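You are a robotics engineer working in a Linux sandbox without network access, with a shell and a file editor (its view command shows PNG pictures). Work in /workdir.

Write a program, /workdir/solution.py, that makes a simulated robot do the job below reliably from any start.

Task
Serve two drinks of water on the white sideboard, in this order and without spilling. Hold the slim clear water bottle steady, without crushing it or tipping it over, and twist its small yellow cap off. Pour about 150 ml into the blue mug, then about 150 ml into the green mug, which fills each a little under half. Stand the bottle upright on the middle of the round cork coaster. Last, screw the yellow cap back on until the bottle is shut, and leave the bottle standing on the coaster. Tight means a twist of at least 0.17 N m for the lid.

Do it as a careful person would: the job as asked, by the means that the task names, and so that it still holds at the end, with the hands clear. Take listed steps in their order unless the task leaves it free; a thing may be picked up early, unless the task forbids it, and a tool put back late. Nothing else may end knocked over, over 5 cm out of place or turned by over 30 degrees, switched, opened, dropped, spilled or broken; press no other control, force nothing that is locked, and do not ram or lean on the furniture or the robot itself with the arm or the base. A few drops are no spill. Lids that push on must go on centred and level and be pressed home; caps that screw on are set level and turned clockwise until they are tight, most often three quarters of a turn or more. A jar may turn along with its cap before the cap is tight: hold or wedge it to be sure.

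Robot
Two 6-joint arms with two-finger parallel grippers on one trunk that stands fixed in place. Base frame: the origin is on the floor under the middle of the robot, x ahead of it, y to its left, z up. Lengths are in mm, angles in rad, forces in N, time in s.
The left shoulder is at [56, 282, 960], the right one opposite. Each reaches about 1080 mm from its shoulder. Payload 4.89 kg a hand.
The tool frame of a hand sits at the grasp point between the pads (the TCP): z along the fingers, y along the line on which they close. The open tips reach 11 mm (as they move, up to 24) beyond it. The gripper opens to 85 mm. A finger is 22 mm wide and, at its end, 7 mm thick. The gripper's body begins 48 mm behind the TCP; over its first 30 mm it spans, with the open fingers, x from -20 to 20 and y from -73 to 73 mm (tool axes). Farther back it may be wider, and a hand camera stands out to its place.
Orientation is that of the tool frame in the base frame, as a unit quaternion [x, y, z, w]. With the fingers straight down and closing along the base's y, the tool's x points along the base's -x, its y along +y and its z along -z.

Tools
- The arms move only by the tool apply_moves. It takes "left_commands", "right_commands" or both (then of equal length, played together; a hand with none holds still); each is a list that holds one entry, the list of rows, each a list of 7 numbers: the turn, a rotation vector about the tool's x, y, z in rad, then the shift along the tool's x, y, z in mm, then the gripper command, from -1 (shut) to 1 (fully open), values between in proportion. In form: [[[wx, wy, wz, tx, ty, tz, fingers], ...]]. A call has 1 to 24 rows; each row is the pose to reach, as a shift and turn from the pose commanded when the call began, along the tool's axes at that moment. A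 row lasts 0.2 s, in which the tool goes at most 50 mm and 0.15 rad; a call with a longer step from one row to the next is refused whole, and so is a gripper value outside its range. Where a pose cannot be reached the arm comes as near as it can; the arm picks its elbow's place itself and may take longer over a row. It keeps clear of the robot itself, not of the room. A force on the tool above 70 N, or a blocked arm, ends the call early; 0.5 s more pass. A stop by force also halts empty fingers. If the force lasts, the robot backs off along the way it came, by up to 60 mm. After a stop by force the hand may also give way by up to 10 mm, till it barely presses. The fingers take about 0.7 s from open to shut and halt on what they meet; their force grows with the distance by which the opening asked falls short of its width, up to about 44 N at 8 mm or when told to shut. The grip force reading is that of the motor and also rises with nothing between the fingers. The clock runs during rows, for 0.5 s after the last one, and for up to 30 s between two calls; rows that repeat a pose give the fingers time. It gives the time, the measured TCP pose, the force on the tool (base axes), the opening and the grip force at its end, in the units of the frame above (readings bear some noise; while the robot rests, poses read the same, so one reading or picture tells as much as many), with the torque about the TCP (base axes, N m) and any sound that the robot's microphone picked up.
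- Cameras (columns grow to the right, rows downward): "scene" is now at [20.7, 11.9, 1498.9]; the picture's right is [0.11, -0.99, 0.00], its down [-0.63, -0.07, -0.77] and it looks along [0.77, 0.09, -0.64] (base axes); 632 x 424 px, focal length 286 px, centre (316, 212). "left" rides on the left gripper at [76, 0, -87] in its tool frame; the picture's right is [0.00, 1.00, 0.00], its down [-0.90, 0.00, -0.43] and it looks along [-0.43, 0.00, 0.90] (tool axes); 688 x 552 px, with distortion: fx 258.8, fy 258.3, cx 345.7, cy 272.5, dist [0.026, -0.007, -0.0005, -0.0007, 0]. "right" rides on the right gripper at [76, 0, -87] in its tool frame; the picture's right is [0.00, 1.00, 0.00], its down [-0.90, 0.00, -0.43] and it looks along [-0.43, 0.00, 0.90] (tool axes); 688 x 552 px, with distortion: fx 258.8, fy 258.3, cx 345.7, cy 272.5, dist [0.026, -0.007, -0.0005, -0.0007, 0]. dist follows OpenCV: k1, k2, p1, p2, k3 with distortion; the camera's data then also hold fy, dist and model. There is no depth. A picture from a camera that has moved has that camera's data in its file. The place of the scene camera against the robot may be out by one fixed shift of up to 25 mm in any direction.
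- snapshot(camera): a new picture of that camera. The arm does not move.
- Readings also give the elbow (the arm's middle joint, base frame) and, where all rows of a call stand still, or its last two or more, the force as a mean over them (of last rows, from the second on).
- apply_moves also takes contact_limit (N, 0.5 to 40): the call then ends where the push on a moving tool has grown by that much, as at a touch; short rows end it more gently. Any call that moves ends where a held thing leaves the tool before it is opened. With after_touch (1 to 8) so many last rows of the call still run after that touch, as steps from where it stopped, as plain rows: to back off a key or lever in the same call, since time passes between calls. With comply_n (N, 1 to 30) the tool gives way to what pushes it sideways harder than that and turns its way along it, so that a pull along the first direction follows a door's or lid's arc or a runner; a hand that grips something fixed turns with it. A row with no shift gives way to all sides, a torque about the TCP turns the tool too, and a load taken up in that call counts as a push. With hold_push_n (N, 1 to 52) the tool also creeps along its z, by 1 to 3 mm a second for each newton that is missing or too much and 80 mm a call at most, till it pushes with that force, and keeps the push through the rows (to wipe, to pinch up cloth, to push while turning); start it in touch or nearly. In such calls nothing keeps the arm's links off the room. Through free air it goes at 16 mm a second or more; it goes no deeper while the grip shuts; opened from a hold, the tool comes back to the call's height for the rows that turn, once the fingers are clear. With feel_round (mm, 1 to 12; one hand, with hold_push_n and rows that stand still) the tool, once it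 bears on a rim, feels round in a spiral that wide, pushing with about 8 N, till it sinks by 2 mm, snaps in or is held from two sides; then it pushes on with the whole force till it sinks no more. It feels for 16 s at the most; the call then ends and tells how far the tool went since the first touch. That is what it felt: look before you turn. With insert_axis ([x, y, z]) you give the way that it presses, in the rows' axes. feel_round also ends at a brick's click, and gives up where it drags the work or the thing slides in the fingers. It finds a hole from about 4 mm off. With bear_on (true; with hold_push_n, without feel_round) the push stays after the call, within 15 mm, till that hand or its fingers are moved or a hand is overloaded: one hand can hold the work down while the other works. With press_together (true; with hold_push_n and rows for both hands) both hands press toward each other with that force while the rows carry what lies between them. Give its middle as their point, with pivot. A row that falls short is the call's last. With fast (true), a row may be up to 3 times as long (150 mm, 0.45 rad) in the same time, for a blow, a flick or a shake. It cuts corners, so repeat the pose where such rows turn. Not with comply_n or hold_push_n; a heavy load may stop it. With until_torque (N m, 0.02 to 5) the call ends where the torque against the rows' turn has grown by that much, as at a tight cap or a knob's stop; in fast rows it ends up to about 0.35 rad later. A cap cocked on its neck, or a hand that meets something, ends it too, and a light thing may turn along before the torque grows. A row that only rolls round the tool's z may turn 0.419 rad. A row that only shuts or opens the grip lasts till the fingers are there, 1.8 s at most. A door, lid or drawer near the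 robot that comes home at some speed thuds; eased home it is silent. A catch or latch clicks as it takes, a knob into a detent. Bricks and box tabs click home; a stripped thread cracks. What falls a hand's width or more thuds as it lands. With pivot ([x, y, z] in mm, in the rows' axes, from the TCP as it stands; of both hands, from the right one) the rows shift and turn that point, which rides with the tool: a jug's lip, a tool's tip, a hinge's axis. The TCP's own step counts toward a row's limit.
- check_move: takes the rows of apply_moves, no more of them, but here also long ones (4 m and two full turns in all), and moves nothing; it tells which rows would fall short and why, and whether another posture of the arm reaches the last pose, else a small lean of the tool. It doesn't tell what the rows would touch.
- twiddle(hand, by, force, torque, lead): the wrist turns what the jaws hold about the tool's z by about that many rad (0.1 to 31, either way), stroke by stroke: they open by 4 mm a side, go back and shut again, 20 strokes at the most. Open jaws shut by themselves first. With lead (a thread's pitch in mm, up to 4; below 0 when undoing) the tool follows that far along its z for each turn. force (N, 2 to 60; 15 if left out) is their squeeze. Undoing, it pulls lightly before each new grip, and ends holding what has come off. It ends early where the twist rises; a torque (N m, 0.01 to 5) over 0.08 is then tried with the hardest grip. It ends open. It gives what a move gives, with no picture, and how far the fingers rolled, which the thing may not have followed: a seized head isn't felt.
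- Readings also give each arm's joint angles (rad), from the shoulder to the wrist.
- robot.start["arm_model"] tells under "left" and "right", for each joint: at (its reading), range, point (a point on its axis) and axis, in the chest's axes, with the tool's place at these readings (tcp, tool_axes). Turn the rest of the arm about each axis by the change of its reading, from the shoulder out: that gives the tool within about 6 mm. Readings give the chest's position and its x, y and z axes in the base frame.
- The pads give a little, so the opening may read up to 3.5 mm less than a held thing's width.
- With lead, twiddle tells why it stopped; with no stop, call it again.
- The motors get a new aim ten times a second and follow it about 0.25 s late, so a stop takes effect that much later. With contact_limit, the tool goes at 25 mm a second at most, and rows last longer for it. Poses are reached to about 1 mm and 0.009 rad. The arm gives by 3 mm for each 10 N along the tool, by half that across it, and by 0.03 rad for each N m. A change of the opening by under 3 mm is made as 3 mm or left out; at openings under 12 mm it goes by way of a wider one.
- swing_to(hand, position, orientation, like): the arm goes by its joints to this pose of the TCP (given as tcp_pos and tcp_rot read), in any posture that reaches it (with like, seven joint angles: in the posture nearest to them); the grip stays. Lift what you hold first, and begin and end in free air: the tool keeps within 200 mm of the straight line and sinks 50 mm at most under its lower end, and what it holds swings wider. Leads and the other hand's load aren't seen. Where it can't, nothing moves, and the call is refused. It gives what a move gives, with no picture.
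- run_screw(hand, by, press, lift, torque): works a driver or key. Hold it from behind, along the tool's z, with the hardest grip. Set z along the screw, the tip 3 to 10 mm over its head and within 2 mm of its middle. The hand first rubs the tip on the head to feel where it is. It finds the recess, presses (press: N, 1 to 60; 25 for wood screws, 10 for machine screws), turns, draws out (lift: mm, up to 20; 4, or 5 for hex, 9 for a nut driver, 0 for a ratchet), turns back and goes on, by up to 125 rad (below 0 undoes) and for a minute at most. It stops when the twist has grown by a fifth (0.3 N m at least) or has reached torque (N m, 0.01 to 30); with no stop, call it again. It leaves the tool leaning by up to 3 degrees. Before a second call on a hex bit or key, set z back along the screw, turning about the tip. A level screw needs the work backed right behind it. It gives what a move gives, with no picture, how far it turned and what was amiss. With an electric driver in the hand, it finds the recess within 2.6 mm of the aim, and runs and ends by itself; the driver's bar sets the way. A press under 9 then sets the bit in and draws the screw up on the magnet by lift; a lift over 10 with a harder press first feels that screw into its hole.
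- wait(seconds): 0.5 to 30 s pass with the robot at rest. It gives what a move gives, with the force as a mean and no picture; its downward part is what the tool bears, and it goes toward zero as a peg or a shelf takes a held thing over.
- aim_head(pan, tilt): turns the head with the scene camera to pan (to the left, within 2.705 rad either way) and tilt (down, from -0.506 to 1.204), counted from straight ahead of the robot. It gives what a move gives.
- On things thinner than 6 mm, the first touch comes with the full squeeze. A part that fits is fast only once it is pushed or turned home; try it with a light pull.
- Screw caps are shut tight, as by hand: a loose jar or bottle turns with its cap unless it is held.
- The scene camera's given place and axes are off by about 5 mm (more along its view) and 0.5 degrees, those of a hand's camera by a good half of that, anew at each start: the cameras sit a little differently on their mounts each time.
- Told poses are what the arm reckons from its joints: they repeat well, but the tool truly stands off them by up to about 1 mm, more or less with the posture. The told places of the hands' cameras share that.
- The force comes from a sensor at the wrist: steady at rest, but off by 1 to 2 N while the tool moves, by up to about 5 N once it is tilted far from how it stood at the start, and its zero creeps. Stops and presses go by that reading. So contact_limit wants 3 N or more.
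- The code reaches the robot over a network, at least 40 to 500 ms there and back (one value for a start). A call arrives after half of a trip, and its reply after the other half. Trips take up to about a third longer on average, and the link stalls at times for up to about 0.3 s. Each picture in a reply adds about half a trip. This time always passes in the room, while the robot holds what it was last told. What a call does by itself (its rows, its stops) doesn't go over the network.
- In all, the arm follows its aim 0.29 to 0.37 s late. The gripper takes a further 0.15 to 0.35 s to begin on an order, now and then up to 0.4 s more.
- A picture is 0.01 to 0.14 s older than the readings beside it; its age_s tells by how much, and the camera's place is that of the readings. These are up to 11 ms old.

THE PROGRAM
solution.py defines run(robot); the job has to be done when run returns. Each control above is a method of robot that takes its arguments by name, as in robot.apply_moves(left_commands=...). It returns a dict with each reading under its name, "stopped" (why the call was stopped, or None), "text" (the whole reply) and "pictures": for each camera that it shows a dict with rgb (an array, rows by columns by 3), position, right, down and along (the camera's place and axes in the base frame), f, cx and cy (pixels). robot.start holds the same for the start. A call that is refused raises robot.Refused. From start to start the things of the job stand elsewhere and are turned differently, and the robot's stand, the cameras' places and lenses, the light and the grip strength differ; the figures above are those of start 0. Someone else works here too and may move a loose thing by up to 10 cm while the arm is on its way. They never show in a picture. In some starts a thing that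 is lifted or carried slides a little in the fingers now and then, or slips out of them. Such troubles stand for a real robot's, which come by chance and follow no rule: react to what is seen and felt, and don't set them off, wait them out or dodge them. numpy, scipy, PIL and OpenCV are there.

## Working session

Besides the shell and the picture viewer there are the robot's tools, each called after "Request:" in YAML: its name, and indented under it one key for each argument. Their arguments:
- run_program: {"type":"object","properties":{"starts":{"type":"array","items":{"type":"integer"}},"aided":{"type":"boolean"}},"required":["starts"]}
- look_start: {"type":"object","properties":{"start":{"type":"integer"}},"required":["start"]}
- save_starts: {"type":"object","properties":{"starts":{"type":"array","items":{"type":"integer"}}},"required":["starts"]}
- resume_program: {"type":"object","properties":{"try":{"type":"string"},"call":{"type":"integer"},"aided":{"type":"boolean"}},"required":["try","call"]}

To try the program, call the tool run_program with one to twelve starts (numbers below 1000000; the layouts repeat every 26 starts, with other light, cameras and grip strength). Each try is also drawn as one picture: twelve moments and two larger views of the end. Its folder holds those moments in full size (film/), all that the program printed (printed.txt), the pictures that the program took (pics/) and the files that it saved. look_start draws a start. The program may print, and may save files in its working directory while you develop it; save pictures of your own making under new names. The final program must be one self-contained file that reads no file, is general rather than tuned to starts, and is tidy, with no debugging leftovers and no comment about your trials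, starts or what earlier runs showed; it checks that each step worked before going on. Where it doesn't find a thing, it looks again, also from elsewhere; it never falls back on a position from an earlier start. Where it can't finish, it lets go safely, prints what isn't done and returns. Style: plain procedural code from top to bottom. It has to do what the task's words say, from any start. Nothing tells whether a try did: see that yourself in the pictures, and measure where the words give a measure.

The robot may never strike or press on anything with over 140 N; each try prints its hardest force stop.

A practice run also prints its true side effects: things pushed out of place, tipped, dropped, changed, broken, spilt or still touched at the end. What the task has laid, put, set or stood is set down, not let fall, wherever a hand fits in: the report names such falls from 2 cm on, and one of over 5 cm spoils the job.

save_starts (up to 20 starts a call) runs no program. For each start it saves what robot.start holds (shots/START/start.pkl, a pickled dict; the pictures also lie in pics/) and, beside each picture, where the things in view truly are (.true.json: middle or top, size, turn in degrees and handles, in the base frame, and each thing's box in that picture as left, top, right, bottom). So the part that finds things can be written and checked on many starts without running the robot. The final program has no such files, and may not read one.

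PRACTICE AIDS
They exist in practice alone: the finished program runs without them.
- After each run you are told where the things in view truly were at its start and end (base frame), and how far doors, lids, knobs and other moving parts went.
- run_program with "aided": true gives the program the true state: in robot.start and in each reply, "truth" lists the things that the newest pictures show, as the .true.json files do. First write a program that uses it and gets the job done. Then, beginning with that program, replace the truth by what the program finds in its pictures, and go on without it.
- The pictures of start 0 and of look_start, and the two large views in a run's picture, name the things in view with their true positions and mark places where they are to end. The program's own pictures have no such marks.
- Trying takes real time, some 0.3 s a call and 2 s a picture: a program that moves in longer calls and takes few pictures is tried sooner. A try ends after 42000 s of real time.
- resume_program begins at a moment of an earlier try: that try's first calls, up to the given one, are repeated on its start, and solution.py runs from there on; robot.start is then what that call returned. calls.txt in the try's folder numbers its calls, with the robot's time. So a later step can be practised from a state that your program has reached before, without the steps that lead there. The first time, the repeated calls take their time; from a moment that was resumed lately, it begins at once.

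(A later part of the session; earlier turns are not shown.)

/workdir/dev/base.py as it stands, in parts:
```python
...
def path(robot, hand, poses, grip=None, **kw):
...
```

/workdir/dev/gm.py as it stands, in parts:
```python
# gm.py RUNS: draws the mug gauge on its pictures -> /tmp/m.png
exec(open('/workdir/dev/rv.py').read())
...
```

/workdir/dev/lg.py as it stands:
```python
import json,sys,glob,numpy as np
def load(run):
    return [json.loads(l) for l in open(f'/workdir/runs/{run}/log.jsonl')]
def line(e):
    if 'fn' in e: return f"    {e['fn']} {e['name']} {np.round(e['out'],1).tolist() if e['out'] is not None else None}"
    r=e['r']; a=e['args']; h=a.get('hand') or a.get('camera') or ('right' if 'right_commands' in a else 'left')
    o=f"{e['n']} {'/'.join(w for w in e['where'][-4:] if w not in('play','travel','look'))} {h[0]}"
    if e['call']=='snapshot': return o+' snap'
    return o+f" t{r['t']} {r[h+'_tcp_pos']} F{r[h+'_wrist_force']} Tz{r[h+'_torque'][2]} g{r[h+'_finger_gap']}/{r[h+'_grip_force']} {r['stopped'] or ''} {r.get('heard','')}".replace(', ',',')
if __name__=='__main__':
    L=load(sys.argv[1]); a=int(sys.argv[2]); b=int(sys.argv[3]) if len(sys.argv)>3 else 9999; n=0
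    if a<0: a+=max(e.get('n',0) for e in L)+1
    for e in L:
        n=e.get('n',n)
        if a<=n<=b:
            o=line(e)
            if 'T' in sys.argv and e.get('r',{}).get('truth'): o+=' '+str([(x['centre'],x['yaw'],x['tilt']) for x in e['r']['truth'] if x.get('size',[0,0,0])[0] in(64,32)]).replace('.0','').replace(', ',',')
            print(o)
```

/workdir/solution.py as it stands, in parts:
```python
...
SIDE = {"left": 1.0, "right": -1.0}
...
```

Request:
run_program:
  starts: [1012,1013,1014,1015,1016,1017,1018,1019,1020,1021,1022,1023]

```text
start 1012: the program ran to its end; ended at 445 s after 227 calls; force stops 0; side effects: none; picture: runs/036_start1012/film.png
truly, at the start (base frame, mm): still water bottle middle [672.0, 195.0, 935.0], turned 62.0 degrees; mug middle [807.0, -45.0, 876.0], turned -81.0 degrees; mug middle [697.0, 38.0, 876.0], turned 99.0 degrees; coaster middle [710.0, -270.0, 831.0], turned -91.0 degrees; lid middle [672.0, 195.0, 1038.0], turned 62.0 degrees
truly, at the end (base frame, mm): still water bottle middle [712.0, -274.0, 941.0], turned -122.0 degrees; mug middle [807.0, -45.0, 876.0], turned -81.0 degrees; mug middle [697.0, 38.0, 876.0], turned 99.0 degrees; coaster middle [711.0, -270.0, 831.0], turned -94.0 degrees; lid middle [712.0, -274.0, 1044.0], turned -86.0 degrees; water jug middle [882.0, -596.0, 933.0], turned -85.0 degrees
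truly, parts that move: spray bottle trigger turns from 0 (shut) to 20 (open) degrees: -0 at the start, -0 to -0 on the way, -0 at the end; top sideboard drawer slides from 0 (shut) to 338 (open) mm: 0 at the start, 0 to 0 on the way, 0 at the end
The blue mug holds about 144 ml.
The green mug holds about 153 ml.

start 1013: the program ran to its end; ended at 498 s after 249 calls; force stops 0; side effects: none; picture: runs/036_start1013/film.png
truly, at the start (base frame, mm): still water bottle middle [967.0, 196.0, 925.0], turned -160.0 degrees; mug middle [698.0, -29.0, 866.0], turned 8.0 degrees; mug middle [843.0, -323.0, 866.0], turned 72.0 degrees; coaster middle [689.0, -356.0, 822.0], turned 140.0 degrees
truly, at the end (base frame, mm): still water bottle middle [691.0, -359.0, 931.0], turned 177.0 degrees; mug middle [698.0, -29.0, 866.0], turned 8.0 degrees; mug middle [843.0, -323.0, 866.0], turned 72.0 degrees; coaster middle [689.0, -357.0, 822.0], turned 138.0 degrees; water jug middle [711.0, -782.0, 924.0], turned -95.0 degrees; flask cup middle [917.0, -730.0, 1051.0], turned -95.0 degrees; kettle lid middle [753.0, -981.0, 1033.0], turned to -0.0 degrees (shut 0.0, open 82.0); lid middle [691.0, -359.0, 1035.0], turned -119.0 degrees; sugar bowl lid middle [740.0, -624.0, 855.0], turned -5.0 degrees; sugar bowl middle [740.0, -624.0, 851.0], turned -5.0 degrees
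truly, parts that move: spray bottle trigger turns from 0 (shut) to 20 (open) degrees: -0 at the start, -0 to -0 on the way, -0 at the end; top sideboard drawer slides from 0 (shut) to 338 (open) mm: 0 at the start, 0 to 0 on the way, 0 at the end; kettle lid turns from 0 (shut) to 82 (open) degrees: -0 at the start, -0 to -0 on the way, -0 at the end
The blue mug holds about 154 ml.
The green mug holds about 148 ml.

start 1014: the program ran to its end; ended at 358 s after 169 calls; force stops 0; side effects: none; picture: runs/036_start1014/film.png
truly, at the start (base frame, mm): still water bottle middle [723.0, 71.0, 931.0], turned 88.0 degrees; mug middle [912.0, 233.0, 872.0], turned -156.0 degrees; mug middle [925.0, -143.0, 872.0], turned 79.0 degrees; coaster middle [751.0, -55.0, 828.0], turned -15.0 degrees; lid middle [723.0, 71.0, 1035.0], turned 88.0 degrees
truly, at the end (base frame, mm): still water bottle middle [750.0, -58.0, 937.0], turned 80.0 degrees; mug middle [912.0, 233.0, 872.0], turned -156.0 degrees; mug middle [925.0, -143.0, 872.0], turned 79.0 degrees; coaster middle [751.0, -55.0, 828.0], turned -15.0 degrees; lid middle [750.0, -58.0, 1041.0], turned 122.0 degrees
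truly, parts that move: spray bottle trigger turns from 0 (shut) to 20 (open) degrees: -0 at the start, -0 to -0 on the way, -0 at the end; top sideboard drawer slides from 0 (shut) to 338 (open) mm: 0 at the start, 0 to 0 on the way, 0 at the end
The blue mug holds about 151 ml.
The green mug holds about 147 ml.

start 1015: the program ran to its end; ended at 340 s after 175 calls; force stops 0; side effects: none; picture: runs/036_start1015/film.png
truly, at the start (base frame, mm): still water bottle middle [603.0, 347.0, 935.0], turned 160.0 degrees; mug middle [639.0, 191.0, 876.0], turned 35.0 degrees; mug middle [818.0, 80.0, 876.0], turned -125.0 degrees; coaster middle [685.0, -148.0, 832.0], turned -13.0 degrees; lid middle [603.0, 347.0, 1039.0], turned 160.0 degrees
truly, at the end (base frame, mm): still water bottle middle [683.0, -147.0, 941.0], turned 93.0 degrees; mug middle [639.0, 191.0, 876.0], turned 35.0 degrees; mug middle [818.0, 80.0, 876.0], turned -125.0 degrees; coaster middle [686.0, -149.0, 832.0], turned -13.0 degrees; lid middle [683.0, -147.0, 1045.0], turned 173.0 degrees; water jug middle [817.0, -581.0, 934.0], turned -83.0 degrees; spray bottle trigger middle [931.0, 94.0, 1054.0], turned to -0.0 degrees (shut 0.0, open 20.0)
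truly, parts that move: spray bottle trigger turns from 0 (shut) to 20 (open) degrees: -0 at the start, -0 to -0 on the way, -0 at the end; top sideboard drawer slides from 0 (shut) to 338 (open) mm: 0 at the start, 0 to 0 on the way, 0 at the end
The blue mug holds about 148 ml.
The green mug holds about 147 ml.

start 1016: the program ran to its end; ended at 718 s after 363 calls; force stops 0; side effects: water broken; picture: runs/036_start1016/film.png
truly, at the start (base frame, mm): still water bottle middle [903.0, 265.0, 931.0], turned -147.0 degrees; mug middle [1020.0, 174.0, 872.0], turned -68.0 degrees; mug middle [771.0, -20.0, 872.0], turned -31.0 degrees; coaster middle [839.0, -270.0, 827.0], turned -100.0 degrees
truly, at the end (base frame, mm): still water bottle middle [930.0, 272.0, 931.0], turned -145.0 degrees; mug middle [1020.0, 174.0, 872.0], turned -68.0 degrees; mug middle [771.0, -20.0, 872.0], turned -31.0 degrees; coaster middle [839.0, -270.0, 827.0], turned -100.0 degrees
truly, parts that move: spray bottle trigger turns from 0 (shut) to 20 (open) degrees: -0 at the start, -0 to -0 on the way, -0 at the end; top sideboard drawer slides from 0 (shut) to 338 (open) mm: 0 at the start, 0 to 0 on the way, 0 at the end
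Trouble: the bottle slid down as it was lifted
The blue mug holds about 148 ml.
Trouble: the bottle has slipped in the fingers
Trouble: the fingers missed the bottle
Trouble: the fingers missed the bottle
Trouble: the fingers missed the bottle
Trouble: the fingers missed the bottle
Trouble: the fingers missed the bottle
Trouble: the fingers missed the bottle
Trouble: the fingers missed the bottle
Trouble: the fingers missed the bottle
Trouble: the fingers missed the bottle
Not done: fill the green mug, stand the bottle on the coaster, screw the cap on, leave the bottle on the coaster

start 1017: the program ran to its end; ended at 470 s after 245 calls; force stops 0; side effects: none; picture: runs/036_start1017/film.png
truly, at the start (base frame, mm): still water bottle middle [801.0, 274.0, 926.0], turned -3.0 degrees; mug middle [900.0, 113.0, 867.0], turned 110.0 degrees; mug middle [781.0, -152.0, 867.0], turned -69.0 degrees; coaster middle [670.0, -291.0, 823.0], turned -107.0 degrees; lid middle [801.0, 274.0, 1030.0], turned -3.0 degrees
truly, at the end (base frame, mm): still water bottle middle [673.0, -294.0, 932.0], turned -58.0 degrees; mug middle [900.0, 113.0, 867.0], turned 110.0 degrees; mug middle [781.0, -152.0, 867.0], turned -69.0 degrees; coaster middle [670.0, -292.0, 823.0], turned -108.0 degrees; water jug middle [705.0, -625.0, 925.0], turned -95.0 degrees; flask cup middle [898.0, -711.0, 1052.0], turned -95.0 degrees; lid middle [673.0, -294.0, 1036.0], turned -27.0 degrees; sugar bowl lid middle [733.0, -466.0, 857.0], turned -5.0 degrees
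truly, parts that move: spray bottle trigger turns from 0 (shut) to 20 (open) degrees: -0 at the start, -0 to -0 on the way, -0 at the end; top sideboard drawer slides from 0 (shut) to 338 (open) mm: 0 at the start, 0 to 0 on the way, 0 at the end; kettle lid turns from 0 (shut) to 82 (open) degrees: -0 at the start, -0 to -0 on the way, -0 at the end
The blue mug holds about 151 ml.
The green mug holds about 143 ml.
Trouble: the cap is not to be seen
Trouble: the cap has slid in the fingers

start 1018: the program ran to its end; ended at 357 s after 179 calls; force stops 0; side effects: none; picture: runs/036_start1018/film.png
truly, at the start (base frame, mm): still water bottle middle [687.0, 302.0, 930.0], turned -112.0 degrees; mug middle [863.0, 37.0, 871.0], turned -144.0 degrees; mug middle [951.0, 237.0, 871.0], turned 83.0 degrees; coaster middle [797.0, -117.0, 826.0], turned 143.0 degrees; lid middle [687.0, 302.0, 1033.0], turned -112.0 degrees
truly, at the end (base frame, mm): still water bottle middle [798.0, -117.0, 936.0], turned -140.0 degrees; mug middle [863.0, 37.0, 871.0], turned -144.0 degrees; mug middle [951.0, 237.0, 871.0], turned 83.0 degrees; coaster middle [797.0, -117.0, 826.0], turned 143.0 degrees; lid middle [798.0, -117.0, 1039.0], turned -102.0 degrees
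truly, parts that move: spray bottle trigger turns from 0 (shut) to 20 (open) degrees: -0 at the start, -0 to -0 on the way, -0 at the end; top sideboard drawer slides from 0 (shut) to 338 (open) mm: 0 at the start, 0 to 0 on the way, 0 at the end
The blue mug holds about 155 ml.
The green mug holds about 145 ml.

start 1019: the program ran to its end; ended at 586 s after 299 calls; force stops 0; side effects: none; picture: runs/036_start1019/film.png
truly, at the start (base frame, mm): still water bottle middle [843.0, 288.0, 925.0], turned 62.0 degrees; mug middle [724.0, 3.0, 866.0], turned 111.0 degrees; mug middle [867.0, 89.0, 866.0], turned 55.0 degrees; coaster middle [766.0, -316.0, 822.0], turned -15.0 degrees; lid middle [843.0, 288.0, 1029.0], turned 62.0 degrees
truly, at the end (base frame, mm): still water bottle middle [770.0, -314.0, 931.0], turned -32.0 degrees; mug middle [724.0, 3.0, 866.0], turned 111.0 degrees; mug middle [867.0, 89.0, 866.0], turned 55.0 degrees; coaster middle [766.0, -316.0, 822.0], turned -17.0 degrees; lid middle [770.0, -314.0, 1035.0], turned 10.0 degrees; water jug middle [865.0, -651.0, 924.0], turned -89.0 degrees
truly, parts that move: spray bottle trigger turns from 0 (shut) to 20 (open) degrees: -0 at the start, -0 to -0 on the way, -0 at the end; top sideboard drawer slides from 0 (shut) to 338 (open) mm: 0 at the start, 0 to 0 on the way, 0 at the end
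The blue mug holds about 149 ml.
Trouble: the bottle slid down as it was lifted
The green mug holds about 150 ml.

start 1020: the program ran to its end; ended at 380 s after 194 calls; force stops 0; side effects: none; picture: runs/036_start1020/film.png
truly, at the start (base frame, mm): still water bottle middle [966.0, 192.0, 924.0], turned 92.0 degrees; mug middle [1045.0, 42.0, 865.0], turned -31.0 degrees; mug middle [768.0, -333.0, 865.0], turned -11.0 degrees; coaster middle [891.0, -117.0, 821.0], turned 82.0 degrees
truly, at the end (base frame, mm): still water bottle middle [890.0, -118.0, 930.0], turned 72.0 degrees; mug middle [1045.0, 42.0, 865.0], turned -31.0 degrees; mug middle [768.0, -333.0, 865.0], turned -11.0 degrees; coaster middle [891.0, -117.0, 821.0], turned 82.0 degrees
truly, parts that move: spray bottle trigger turns from 0 (shut) to 20 (open) degrees: -0 at the start, -0 to -0 on the way, -0 at the end; top sideboard drawer slides from 0 (shut) to 338 (open) mm: 0 at the start, 0 to 0 on the way, 0 at the end
The blue mug holds about 150 ml.
The green mug holds about 146 ml.

start 1021: the program ran to its end; ended at 345 s after 164 calls; force stops 0; side effects: none; picture: runs/036_start1021/film.png
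truly, at the start (base frame, mm): still water bottle middle [867.0, 362.0, 921.0], turned -63.0 degrees; mug middle [993.0, 221.0, 862.0], turned 72.0 degrees; mug middle [753.0, 162.0, 862.0], turned 21.0 degrees; coaster middle [816.0, -171.0, 817.0], turned 42.0 degrees; lid middle [867.0, 362.0, 1024.0], turned -63.0 degrees
truly, at the end (base frame, mm): still water bottle middle [814.0, -171.0, 927.0], turned -97.0 degrees; mug middle [993.0, 221.0, 862.0], turned 72.0 degrees; mug middle [753.0, 162.0, 862.0], turned 21.0 degrees; coaster middle [816.0, -171.0, 817.0], turned 42.0 degrees
truly, parts that move: spray bottle trigger turns from 0 (shut) to 20 (open) degrees: -0 at the start, -0 to -0 on the way, -0 at the end; top sideboard drawer slides from 0 (shut) to 338 (open) mm: 0 at the start, 0 to 0 on the way, 0 at the end
The blue mug holds about 156 ml.
The green mug holds about 149 ml.

start 1022: the program ran to its end; ended at 391 s after 177 calls; force stops 0; side effects: none; picture: runs/036_start1022/film.png
truly, at the start (base frame, mm): still water bottle middle [863.0, 173.0, 918.0], turned 22.0 degrees; mug middle [833.0, 282.0, 859.0], turned -176.0 degrees; mug middle [707.0, -38.0, 859.0], turned 102.0 degrees; coaster middle [711.0, -242.0, 814.0], turned -73.0 degrees
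truly, at the end (base frame, mm): still water bottle middle [708.0, -242.0, 924.0], turned -43.0 degrees; mug middle [833.0, 282.0, 859.0], turned -176.0 degrees; mug middle [707.0, -38.0, 859.0], turned 102.0 degrees; coaster middle [711.0, -243.0, 814.0], turned -73.0 degrees; water jug middle [784.0, -579.0, 916.0], turned -90.0 degrees; lid middle [708.0, -242.0, 1027.0], turned 66.0 degrees; flask cup middle [984.0, -647.0, 1043.0], turned -90.0 degrees
truly, parts that move: spray bottle trigger turns from 0 (shut) to 20 (open) degrees: -0 at the start, -0 to -0 on the way, -0 at the end; top sideboard drawer slides from 0 (shut) to 338 (open) mm: 0 at the start, 0 to 0 on the way, 0 at the end
The blue mug holds about 147 ml.
The green mug holds about 155 ml.

start 1023: the program ran to its end; ended at 318 s after 164 calls; force stops 0; side effects: none; picture: runs/036_start1023/film.png
truly, at the start (base frame, mm): still water bottle middle [731.0, 211.0, 924.0], turned 161.0 degrees; mug middle [962.0, -19.0, 865.0], turned 5.0 degrees; mug middle [807.0, -91.0, 865.0], turned 9.0 degrees; coaster middle [656.0, -410.0, 820.0], turned -156.0 degrees; lid middle [731.0, 211.0, 1027.0], turned 161.0 degrees
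truly, at the end (base frame, mm): still water bottle middle [657.0, -410.0, 930.0], turned 118.0 degrees; mug middle [962.0, -19.0, 865.0], turned 5.0 degrees; mug middle [807.0, -91.0, 865.0], turned 9.0 degrees; coaster middle [656.0, -410.0, 820.0], turned -157.0 degrees; water jug middle [708.0, -707.0, 922.0], turned -96.0 degrees; flask cup middle [899.0, -798.0, 1049.0], turned -96.0 degrees; lid middle [657.0, -410.0, 1033.0], turned 156.0 degrees; vacuum flask middle [899.0, -798.0, 944.0], turned -96.0 degrees
truly, parts that move: spray bottle trigger turns from 0 (shut) to 20 (open) degrees: -0 at the start, -0 to -0 on the way, -0 at the end; top sideboard drawer slides from 0 (shut) to 338 (open) mm: 0 at the start, 0 to 0 on the way, 0 at the end; kettle lid turns from 0 (shut) to 82 (open) degrees: -0 at the start, -0 to -0 on the way, -0 at the end
The blue mug holds about 150 ml.
The green mug holds about 148 ml.
```

```bash
cd /workdir; cp solution.py /tmp/solution_036.py; cp -r src /tmp/src_036; cat > /tmp/d.py <<'E'
exec(open('/workdir/dev/rv.py').read())
run='036_start1016'
calls=open(f'runs/{run}/calls.txt').read().split('\n')
S=[c.split() for c in calls if 'snapshot' in c]
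fs=[f for f in sorted(glob.glob(f'runs/{run}/pics/*.png')) if not os.path.basename(f).startswith('000')]
print(len(S),len(fs))
for c,f in zip(S,fs):
    if 'left' in f and int(c[0])<175:
        v=cam.load(f); print(c[0],c[1],os.path.basename(f)[:5],np.array(v['position']).round(),end=' | ')
E
python3 /tmp/d.py | head -c 3500
```

```text
120 120
3 4.8 003_l [ 478.  302. 1285.] | 7 10.0 008_l [ 645.  220. 1319.] | 9 16.6 011_l [ 645.  220. 1319.] | 15 28.8 020_l [ 747.  294. 1152.] | 18 36.3 024_l [ 748.  293. 1012.] | 20 39.2 026_l [ 816.  280. 1011.] | 29 53.5 037_l [ 817.  280. 1012.] | 30 54.0 038_l [ 817.  280. 1012.] | 33 60.7 043_l [ 818.  281. 1088.] | 34 61.2 044_l [ 818.  281. 1088.] | 43 82.4 056_l [ 478.  302. 1289.] | 47 90.4 061_l [ 756.  293. 1152.] | 50 97.8 065_l [ 756.  293. 1013.] | 52 100.8 067_l [ 826.  279. 1012.] | 60 112.6 077_l [ 826.  280. 1012.] | 61 113.1 078_l [ 826.  280. 1012.] | 64 120.0 082_l [ 827.  280. 1087.] | 66 125.3 085_l [ 701. -153. 1088.] | 68 127.7 087_l [ 703. -156. 1032.] | 73 136.7 093_l [ 699. -155. 1020.] | 75 138.6 095_l [ 703. -155. 1012.] | 82 149.2 104_l [ 703. -155. 1012.] | 99 226.8 125_l [ 702. -155. 1012.] | 101 227.6 127_l [ 702. -155. 1012.] | 103 231.9 130_l [ 703. -155. 1136.] | 105 237.7 132_l [ 949.  301. 1137.] | 107 240.4 134_l [ 949.  301. 1022.] | 110 244.6 138_l [ 936.  248. 1014.] | 115 259.2 144_l [ 937.  249. 1016.] | 117 262.9 146_l [ 948.  301. 1022.] | 119 263.8 148_l [ 948.  301. 1022.] | 122 269.9 151_l [ 825.  292. 1046.] | 124 271.9 153_l [ 825.  292. 1036.] | 129 281.0 159_l [ 820.  294. 1016.] | 131 282.9 161_l [ 825.  292. 1013.] | 141 297.4 172_l [ 823.  292. 1012.] | 144 304.1 175_l [ 824.  292. 1137.] | 152 320.4 184_l [ 478.  302. 1290.] | 154 321.3 186_l [ 478.  302. 1290.] | 158 329.6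 191_l [ 767.  301. 1152.] | 161 337.2 194_l [ 767.  300. 1012.] | 163 340.4 196_l [ 856.  285. 1012.] | 
```

```bash
cd /workdir; sed -n 119,152p runs/036_start1016/calls.txt | tr '\n' ';'; cat > dev/pics.py <<'E'
# pics.py RUN cols width n n n : pictures by file number -> /tmp/m.png
import sys,glob,numpy as np,cv2
from PIL import Image
run,c,w=sys.argv[1],int(sys.argv[2]),int(sys.argv[3]); T=[]
for n in sys.argv[4:]:
    f=glob.glob(f'/workdir/runs/{run}/pics/{int(n):03d}_*.png')[0]
    im=cv2.resize(np.array(Image.open(f).convert('RGB')),(w,w*4//5)); cv2.putText(im,n,(4,16),0,.6,(255,0,0),2); T.append(im)
T+=[0*T[0]]*(-len(T)%c)
Image.fromarray(np.vstack([np.hstack(T[i:i+c]) for i in range(0,len(T),c)])).save('/tmp/m.png')
E
python3 dev/pics.py 036_start1016 4 420 104 148 161 172 175 191 194 196
```

```text
119 263.8 s snapshot;120 266.8 s apply_moves;121 269.7 s apply_moves;122 269.9 s snapshot;123 271.7 s apply_moves;124 271.9 s snapshot;125 273.6 s apply_moves;126 276.9 s apply_moves;127 278.8 s apply_moves;128 280.8 s apply_moves;129 281.0 s snapshot;130 282.6 s apply_moves;131 282.9 s snapshot;132 284.6 s apply_moves;133 286.5 s apply_moves;134 287.9 s wait;135 289.9 s apply_moves;136 291.0 s apply_moves;137 292.5 s wait;138 294.7 s apply_moves;139 295.8 s apply_moves;140 297.2 s wait;141 297.4 s snapshot;142 300.5 s apply_moves;143 303.9 s apply_moves;144 304.1 s snapshot;145 306.5 s apply_moves;146 307.6 s apply_moves;147 309.1 s apply_moves;148 311.2 s apply_moves;149 313.4 s apply_moves;150 316.3 s apply_moves;151 320.2 s swing_to;152 320.4 s snapshot;
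```

View /tmp/m.png

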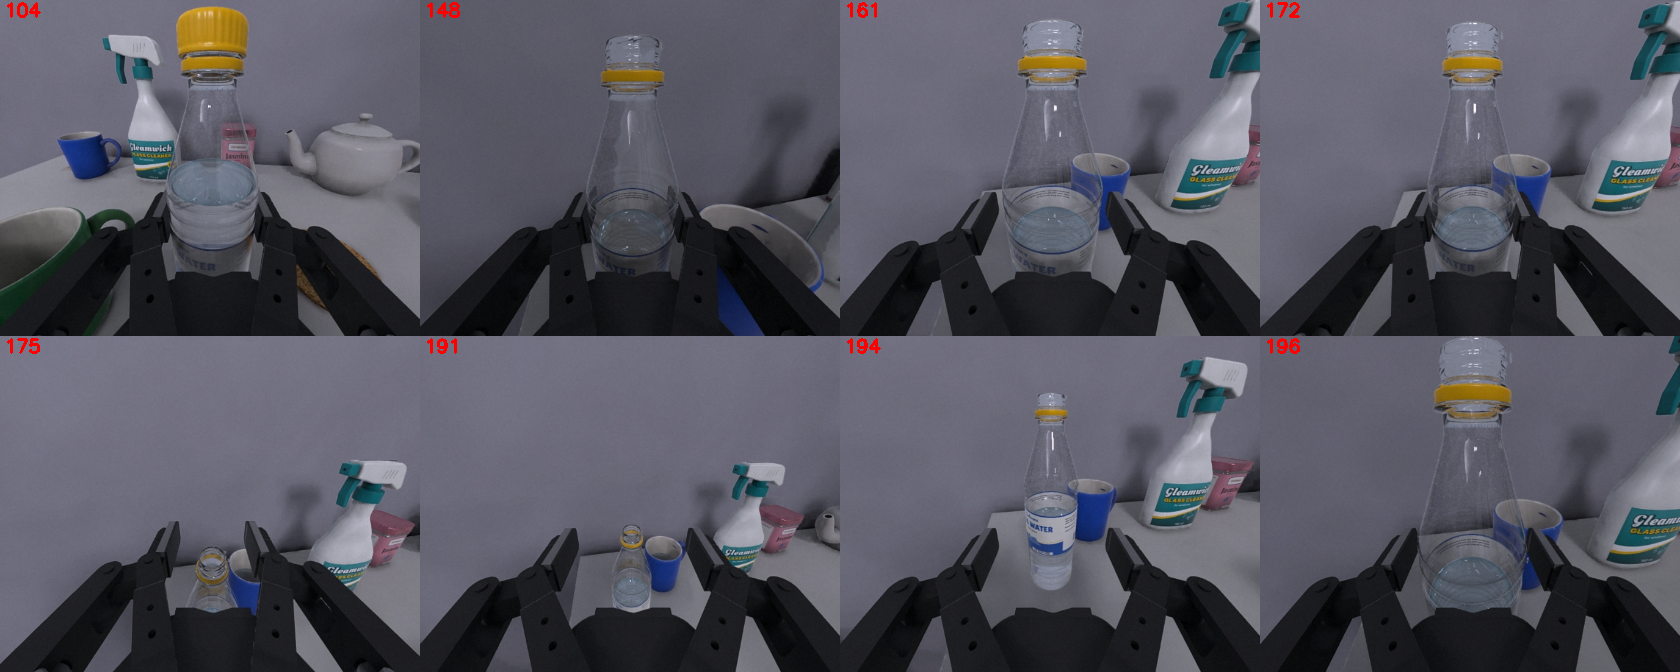

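```bash
cd /workdir; cat src/*.py > solution.py; cat >> solution.py <<'E'


def run(robot):
    def say(tag, r):
        print(tag, r.get("t"), r.get("left_tcp_pos"), r.get("left_finger_gap"), r.get("left_grip_force"), r.get("left_wrist_force"), (r.get("stopped") or "")[:60])
    say("start", robot.start)
    for i in range(3):
        say("wait", robot.wait(seconds=1))
E
```

```text
(no output)
```

Request:
resume_program:
  try: "036_start1016"
  call: 140

```text
start 1016: the program ran to its end; ended at 302 s after 3 calls; force stops 0; side effects: water broken; water is still touched; picture: runs/037_start1016/film.png
truly, at the start (base frame, mm): still water bottle middle [903.0, 265.0, 931.0], turned -147.0 degrees; mug middle [1020.0, 174.0, 872.0], turned -68.0 degrees; mug middle [771.0, -20.0, 872.0], turned -31.0 degrees; coaster middle [839.0, -270.0, 827.0], turned -100.0 degrees
truly, at the end (base frame, mm): still water bottle middle [911.0, 277.0, 931.0], turned -144.0 degrees; mug middle [1020.0, 174.0, 872.0], turned -68.0 degrees; mug middle [771.0, -20.0, 872.0], turned -31.0 degrees; coaster middle [839.0, -270.0, 827.0], turned -100.0 degrees; spray bottle trigger middle [1011.0, 53.0, 1049.0], turned to -0.0 degrees (shut 0.0, open 20.0); spray bottle middle [1011.0, 17.0, 959.0], turned -89.0 degrees
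truly, parts that move: top sideboard drawer slides from 0 (shut) to 338 (open) mm: 0 at the start, 0 to 0 on the way, 0 at the end; spray bottle trigger turns from 0 (shut) to 20 (open) degrees: -0 at the start, -0 to -0 on the way, -0 at the end
start 297.2 [910.3, 278.2, 935.5] 55.1 2.0 [3.6, 1.1, -4.7] 
wait 298.9 [910.3, 278.2, 935.5] 55.1 2.0 [3.5, 1.2, -5.0] 
wait 300.7 [910.3, 278.2, 935.5] 55.1 2.0 [3.7, 1.1, -4.8] 
wait 302.4 [910.3, 278.2, 935.5] 55.1 2.1 [3.8, 1.2, -4.4]
```

```bash
cd /workdir; cp /tmp/solution_036.py solution.py; cat > /tmp/d.py <<'E'
exec(open('/workdir/dev/rv.py').read())
for run in sorted(os.listdir('runs')):
    if run<'031' or not os.path.exists(f'runs/{run}/log.jsonl'): continue
    o=[];mx=0
    for e in load(run):
        if 'job' in e and e.get('call') not in ('snapshot',None):
            if 'grip_bottle' in e['where']:
                h=[h for h in SIDE if e['job']['opening'][h] in (54,57)]
                if h and (e['call']=='wait' or e['r']['stopped']): h=h[0]; o.append(('|' if e['job']['opening'][h]==57 else '')+'%s%.1f/%.0f'%('!' if e['r']['stopped'] else '',e['r'][h+'_finger_gap'],e['r'][h+'_grip_force']))
            elif e['job']['holder']: mx=max(mx,e['r'][e['job']['holder']+'_grip_force'])
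    print(run[-3:],'max',mx,' '.join(o))
E
python3 /tmp/d.py | head -40
```

```text
211 max 10.7 |58.8/10 |58.4/8 |!60.0/0 |58.0/4 56.0/9 |!60.8/0 |58.0/3 56.0/9 |57.6/4 56.0/9
213 max 13.8 |59.1/7 57.5/13 |58.9/6 57.2/13 |58.9/6 57.2/12 |58.9/7 57.2/13 |59.7/8
214 max 15.8 |58.8/6 56.7/13 |58.4/8 56.5/16 |!60.5/0 |58.4/4 56.1/13
216 max 15.2 |58.8/10 |58.8/9 |!59.2/8 |58.8/7 56.8/15 |58.5/9 |!59.2/0 |57.6/6 56.4/11
220 max 13.7 |59.5/7 58.0/13 |59.5/7 58.0/13 |59.5/7 57.6/13 |58.8/5 57.2/10 |58.8/5 57.2/10 |60.1/7 58.0/12 |59.5/6 57.6/12
221 max 14.9 |58.9/8 56.9/14 |59.2/6 57.2/12 |58.9/8 |58.9/8 |58.9/8 57.2/14
222 max 16.0 |59.1/9 |59.7/8 57.6/15 |59.7/7 57.6/14
225 max 14.4 |59.1/11 |59.5/9 |59.1/7 57.0/14
230 max 15.9 |59.2/8 |59.6/8 57.6/16 |59.2/7 57.6/13 |58.9/8
231 max 12.2 |59.3/11 |59.5/11 |!58.8/6 |58.5/5 56.7/12 |!58.0/1 |58.8/4 56.7/12
232 max 15.2 |58.9/9 |58.9/9 |59.2/6 56.9/14 |59.2/6 56.9/14 |59.2/10
233 max 13.6 |59.1/9 |58.8/10 |58.8/7 57.2/13 |58.8/7 57.2/14 |58.8/8
234 max 10.4 |59.1/9 |59.1/10 |59.1/10
235 max 15.2 |59.2/7 57.2/15 |59.2/8 57.6/13 |59.2/7 57.2/15
236 max 12.0 |58.8/5 56.4/11 |58.8/4 56.4/11 |58.3/4 56.4/11
238 max 11.8 |59.2/7 57.6/11 |59.2/6 57.2/11 |58.9/5 56.8/11 |58.9/5 56.8/10
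241 max 13.9 |59.2/9 |59.6/8 |58.7/5 56.3/13 |58.7/6 56.3/13 |58.7/5 56.8/12
243 max 28.1 |59.1/10 |59.7/10 |59.7/9
244 max 11.1 |59.2/11 |59.7/10 |59.7/10
245 max 16.4 |59.2/8 56.8/16 |59.2/8 56.8/16 |59.2/7 56.8/15
249 max 11.5 |59.3/10 |59.3/11 |59.3/10
250 max 14.2 |60.0/8 58.3/14 |59.5/8 58.3/13 |59.5/7 58.0/13
252 max 15.3 |!59.2/6 |58.9/6 57.0/15 |!55.0/27 |58.9/5 56.3/15 |!58.9/6 |58.9/6 57.0/14 |!59.2/5 |58.2/7 56.3/15
253 max 17.2 |59.2/8 57.4/17 |59.2/9 |58.3/5 56.4/12 |58.3/5 56.4/11
243 max 27.8 |58.7/6 56.8/15
254 max 14.1 |59.1/9 |59.1/7 57.2/14 |58.9/7 56.7/14 |58.9/5 56.4/12 |58.9/4 56.4/13 |58.9/5 56.4/12
255 max 15.6 |!60.3/5 |58.5/6 56.4/14 |58.8/5 56.4/14 |58.8/6 56.4/15
266 max 12.8 |58.9/5 56.4/12 |58.9/6 56.7/12 |58.9/5 56.7/11
267 max 15.7 |59.3/8 57.8/15 |59.3/9 |58.9/5 56.6/11
269 max 14.6 |59.3/12 |58.8/13 |59.3/12
272 max 15.8 |59.5/8 57.6/15 |59.1/8 57.6/14 |58.8/6 56.8/13 |59.5/8 |59.5/8
273 max 13.4 |59.2/6 57.2/13 |58.8/5 56.4/12 |58.8/6 56.8/13 |58.8/5 56.4/12 |58.8/5 56.4/12 |58.8/5 56.4/12 |59.2/8
277 max 16.6 |59.2/7 57.6/13 |59.2/5 57.3/12 |58.4/6 56.8/12 |58.4/7 56.8/12 |58.9/6 56.8/12 |59.2/5 56.8/11
279 max 11.5 |58.8/11 |58.8/10 |59.1/9
283 max 13.4 |59.2/12 |58.9/13 |!59.2/0 |57.6/4 56.3/10 |57.9/4 56.0/10
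284 max 16.4 |59.7/8 |59.1/8 57.3/16 |59.1/6 56.7/14 |59.1/10
285 max 11.9 |58.9/10 |58.9/10 |!59.3/1 |57.8/6 55.9/10 |!60.0/0 |58.1/4 55.5/10 |59.3/9
```

```bash
cd /workdir && ls src && wc -l src/* && grep -n "def set_fingers" -A32 src/*.py | head -80
```

```text
a_head.py
b_geom.py
c_vision.py
d_plan.py
e_move.py
f_look.py
g_bottle.py
h_pour.py
i_cap.py
j_main.py
  120 src/a_head.py
   47 src/b_geom.py
  271 src/c_vision.py
  340 src/d_plan.py
  162 src/e_move.py
  135 src/f_look.py
  173 src/g_bottle.py
   87 src/h_pour.py
  297 src/i_cap.py
   89 src/j_main.py
 1721 total
src/e_move.py:138:def set_fingers(job, hand, opening):
src/e_move.py-139-    job["opening"][hand] = opening
src/e_move.py-140-    play(job, hand, [tool_pose(job, hand)] * 3)
src/e_move.py-141-
src/e_move.py-142-
src/e_move.py-143-def raise_hand(job, hand, height):
src/e_move.py-144-    position, axes = tool_pose(job, hand)
src/e_move.py-145-    travel(job, hand, [(position + UP * height, axes)], 0.3)
src/e_move.py-146-
src/e_move.py-147-
src/e_move.py-148-def ease_off(job, hand):
src/e_move.py-149-    """Take the push off a hand, whose arm has given way under it."""
src/e_move.py-150-    for _ in range(5):
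src/e_move.py-151-        position, axes = tool_pose(job, hand)
src/e_move.py-152-        push = max(reading(job, hand, "wrist_force")[2], 0)
src/e_move.py-153-        play(job, hand, [(position + UP * ARM_GIVE * push, axes)])
src/e_move.py-154-        if push < 7:
src/e_move.py-155-            break
src/e_move.py-156-
src/e_move.py-157-
src/e_move.py-158-def lower_to_touch(job, hand, depth, force):
src/e_move.py-159-    position, axes = tool_pose(job, hand)
src/e_move.py-160-    poses = [(position - UP * down, axes) for down in np.linspace(0, depth, 25)[1:]]
src/e_move.py-161-    touched = play(job, hand, poses, contact_limit=force)
src/e_move.py-162-    need(touched, f"the {hand} hand felt nothing under its load")
```

```bash
cd /workdir && grep -n "^def " src/*.py | head -200
```

```text
src/b_geom.py:5:def heading(yaw):
src/b_geom.py:9:def bearing(v):
src/b_geom.py:13:def flat_distance(points, other):
src/b_geom.py:17:def wrap(angle):
src/b_geom.py:21:def rotation(vector):
src/b_geom.py:25:def turn_between(axes, other):
src/b_geom.py:30:def level_hand(yaw):
src/b_geom.py:36:def down_hand(yaw, lean=0.0):
src/b_geom.py:41:def grid(*axes):
src/b_geom.py:45:def around(point, reach, step, heights=(0,)):
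src/c_vision.py:5:def project(view, points):
src/c_vision.py:18:def in_frame(view, pixels):
src/c_vision.py:23:def sample(image, pixels):
src/c_vision.py:27:def normals_of(lines):
src/c_vision.py:34:def falling_edges(image, pixels, normals, reach):
src/c_vision.py:45:def shifted(view, mount):
src/c_vision.py:51:def as_view(picture):
src/c_vision.py:61:def fit_mount(view, position, axes):
src/c_vision.py:84:def colour_maps(view, colour):
src/c_vision.py:104:def outline(view, feet, name):
src/c_vision.py:122:def outline_contrast(view, feet, name):
src/c_vision.py:138:def fit_outline(views, foot, name, free_height):
src/c_vision.py:163:def find(views, name, feet, free_height=False, least=0.55):
src/c_vision.py:174:def fits_better(view, name, foot, other):
src/c_vision.py:180:def rim_contrast(view, feet, name):
src/c_vision.py:192:def find_rim(views, name, feet, least):
src/c_vision.py:201:def find_by_colour(views, colour, patches):
src/c_vision.py:209:def find_handle(views, name, foot):
src/c_vision.py:223:def is_upturned(views, foot):
src/c_vision.py:234:def find_water_line(view, tint, middles, radii, half_arc):
src/c_vision.py:245:def find_sideboard(views, height):
src/c_vision.py:263:def find_clutter(views, corner, axes):
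src/d_plan.py:5:def is_level(axes):
src/d_plan.py:9:def is_upright(axes):
src/d_plan.py:13:def arm_posture(hand, positions, axes):
src/d_plan.py:37:def within_reach(hand, positions, axes):
src/d_plan.py:44:def middles_of(balls, positions, axes):
src/d_plan.py:48:def arm_balls(hand, positions, axes, balls=HAND_BALLS):
src/d_plan.py:61:def on_board(job, points):
src/d_plan.py:65:def board_places(job, ahead, across):
src/d_plan.py:69:def whole_board(job):
src/d_plan.py:73:def tea_corner(job):
src/d_plan.py:83:def gaps(job, points):
src/d_plan.py:96:def room_at(job, hand, positions, axes, balls):
src/d_plan.py:104:def lift_needed(job, positions, axes, balls, margin):
src/d_plan.py:111:def with_bottle_at(job, *feet):
src/d_plan.py:118:def without_cap(job):
src/d_plan.py:122:def slide(job):
src/d_plan.py:127:def along_bottle(job, heights):
src/d_plan.py:135:def laden_balls(job):
src/d_plan.py:141:def plan_side_grip(job, hand, foot):
src/d_plan.py:151:def cap_yaw(foot):
src/d_plan.py:155:def cap_grip(foot, yaw, lean):
src/d_plan.py:161:def perch(foot, yaw, lean):
src/d_plan.py:167:def corner_grip(middle, yaw, lean, corner):
src/d_plan.py:173:def room_over_cap(job, foot, lean=0.0, half_stroke=np.pi, turn=0.0):
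src/d_plan.py:179:def room_between_arms(job, cap, bottle, lean, turn=0.0):
src/d_plan.py:189:def plan_cap_grip(job, lean, turn):
src/d_plan.py:207:def plan_cap_turning(job, foot):
src/d_plan.py:217:def plan_twist(job, foot):
src/d_plan.py:225:def free_spot(job, near, room_for):
src/d_plan.py:238:def plan_cap_spot(job):
src/d_plan.py:254:def detours(job, start, goal):
src/d_plan.py:267:def plan_route(job, goal, goal_axes):
src/d_plan.py:295:def water_left(tilt, head):
src/d_plan.py:304:def tilt_for(water, rate):
src/d_plan.py:310:def pour_poses(job, name, yaw, way, tilts, margin=9.0):
src/d_plan.py:327:def plan_pour(job, name):
src/e_move.py:5:def need(condition, trouble):
src/e_move.py:10:def reading(job, hand, name):
src/e_move.py:14:def tool_pose(job, hand):
src/e_move.py:19:def is_holding(job, hand):
src/e_move.py:23:def steps_to(position, axes, goal, goal_axes):
src/e_move.py:31:def play(job, hand, poses, **options):
src/e_move.py:54:def travel(job, hand, poses, pace=1.0):
src/e_move.py:70:def settle(job, hand, position, axes):
src/e_move.py:78:def aloft(job, position, height=SAFE_HEIGHT):
src/e_move.py:82:def below(job, hand):
src/e_move.py:86:def hand_turn(hand, position, axes):
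src/e_move.py:91:def hop(job, hand, position, axes, height=SAFE_HEIGHT):
src/e_move.py:103:def is_idle(job, hand):
src/e_move.py:108:def way_out(job, hand, clear_of=()):
src/e_move.py:114:def rest(job, hand, level=False, clear_of=()):
src/e_move.py:132:def make_way(job, hand, places):
src/e_move.py:138:def set_fingers(job, hand, opening):
src/e_move.py:143:def raise_hand(job, hand, height):
src/e_move.py:148:def ease_off(job, hand):
src/e_move.py:158:def lower_to_touch(job, hand, depth, force):
src/f_look.py:5:def look(job, hand):
src/f_look.py:12:def survey(job):
src/f_look.py:36:def track(job, views, name):
src/f_look.py:52:def search_from_above(job, hand, name):
src/f_look.py:68:def look_again(job, wanted=None):
src/f_look.py:83:def find_in_hand(job, view):
src/f_look.py:101:def measure_hold(job):
src/f_look.py:110:def water_in_bottle(job):
src/f_look.py:124:def water_in_mug(job, name, least):
src/g_bottle.py:5:def reach_round_bottle(job, hand):
src/g_bottle.py:25:def centre_on_bottle(job, hand):
src/g_bottle.py:41:def grip_bottle(job, hand):
src/g_bottle.py:53:def take_bottle(job, hand):
src/g_bottle.py:58:def has_sunk(job):
src/g_bottle.py:65:def carry(job, goal, axes):
src/g_bottle.py:81:def carry_over(job, foot):
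src/g_bottle.py:87:def stand_nearby(job, room_for):
src/g_bottle.py:97:def set_bottle_down(job, foot):
src/g_bottle.py:111:def grip_afresh(job):
src/g_bottle.py:120:def release_bottle(job, hand):
src/g_bottle.py:132:def hold_firmly(job):
src/g_bottle.py:142:def hand_over(job):
src/g_bottle.py:150:def stand_on_coaster(job):
src/g_bottle.py:167:def nearer_hand(job):
src/g_bottle.py:172:def off_coaster(job):
src/h_pour.py:5:def tilt_bottle(job, name, plan, start, end):
src/h_pour.py:10:def right_bottle(job):
src/h_pour.py:21:def aim_at_mug(job, name):
src/h_pour.py:46:def tip_out(job, name, plan, amount):
src/h_pour.py:66:def gauge_mug(job, name, plan, least):
src/h_pour.py:79:def pour(job, name):
src/i_cap.py:5:def views_from_above(job, place, lean, half_turn, turn=0.0):
src/i_cap.py:17:def sight_neck(job, lean, half_turn):
src/i_cap.py:29:def now_call_bottle(job, name):
src/i_cap.py:34:def holds_cap(job):
src/i_cap.py:38:def grip_cap(job, pose, opening=26):
src/i_cap.py:45:def take_cap_on_bottle(job, yaw, lean, half_turn):
src/i_cap.py:53:def let_go_of_cap(job):
src/i_cap.py:59:def lift_cap_off(job):
src/i_cap.py:69:def clear_way_to_cap(job, lean):
src/i_cap.py:78:def put_cap_down(job, spot=None):
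src/i_cap.py:89:def hold_for_opening(job):
src/i_cap.py:107:def open_bottle(job):
src/i_cap.py:128:def cap_in_fingers(job, foot):
src/i_cap.py:136:def sight_cap(job, lean, turn):
src/i_cap.py:148:def pick_cap_up(job, lean, turn):
src/i_cap.py:159:def turn_cap_over(job):
src/i_cap.py:189:def fetch_cap(job, lean, turn):
src/i_cap.py:199:def lower_cap_on(job, edge, yaw, lean):
src/i_cap.py:217:def set_cap_on(job, foot, yaw, lean):
src/i_cap.py:234:def turned_poses(job, pivot, angle, step=0.13):
src/i_cap.py:241:def twist(job, pivot, angle, step, push):
src/i_cap.py:253:def screw_cap_down(job, seat, yaw, lean, stroke):
src/i_cap.py:276:def close_bottle(job):
src/j_main.py:5:def free_cap_hand(job):
src/j_main.py:16:def free_bottle_hand(job):
src/j_main.py:31:def leave_bottle(job):
src/j_main.py:44:def attempt(job, step, *arguments):
src/j_main.py:54:def new_job(robot):
src/j_main.py:60:def work_through(job, steps):
src/j_main.py:88:def run(robot):
```

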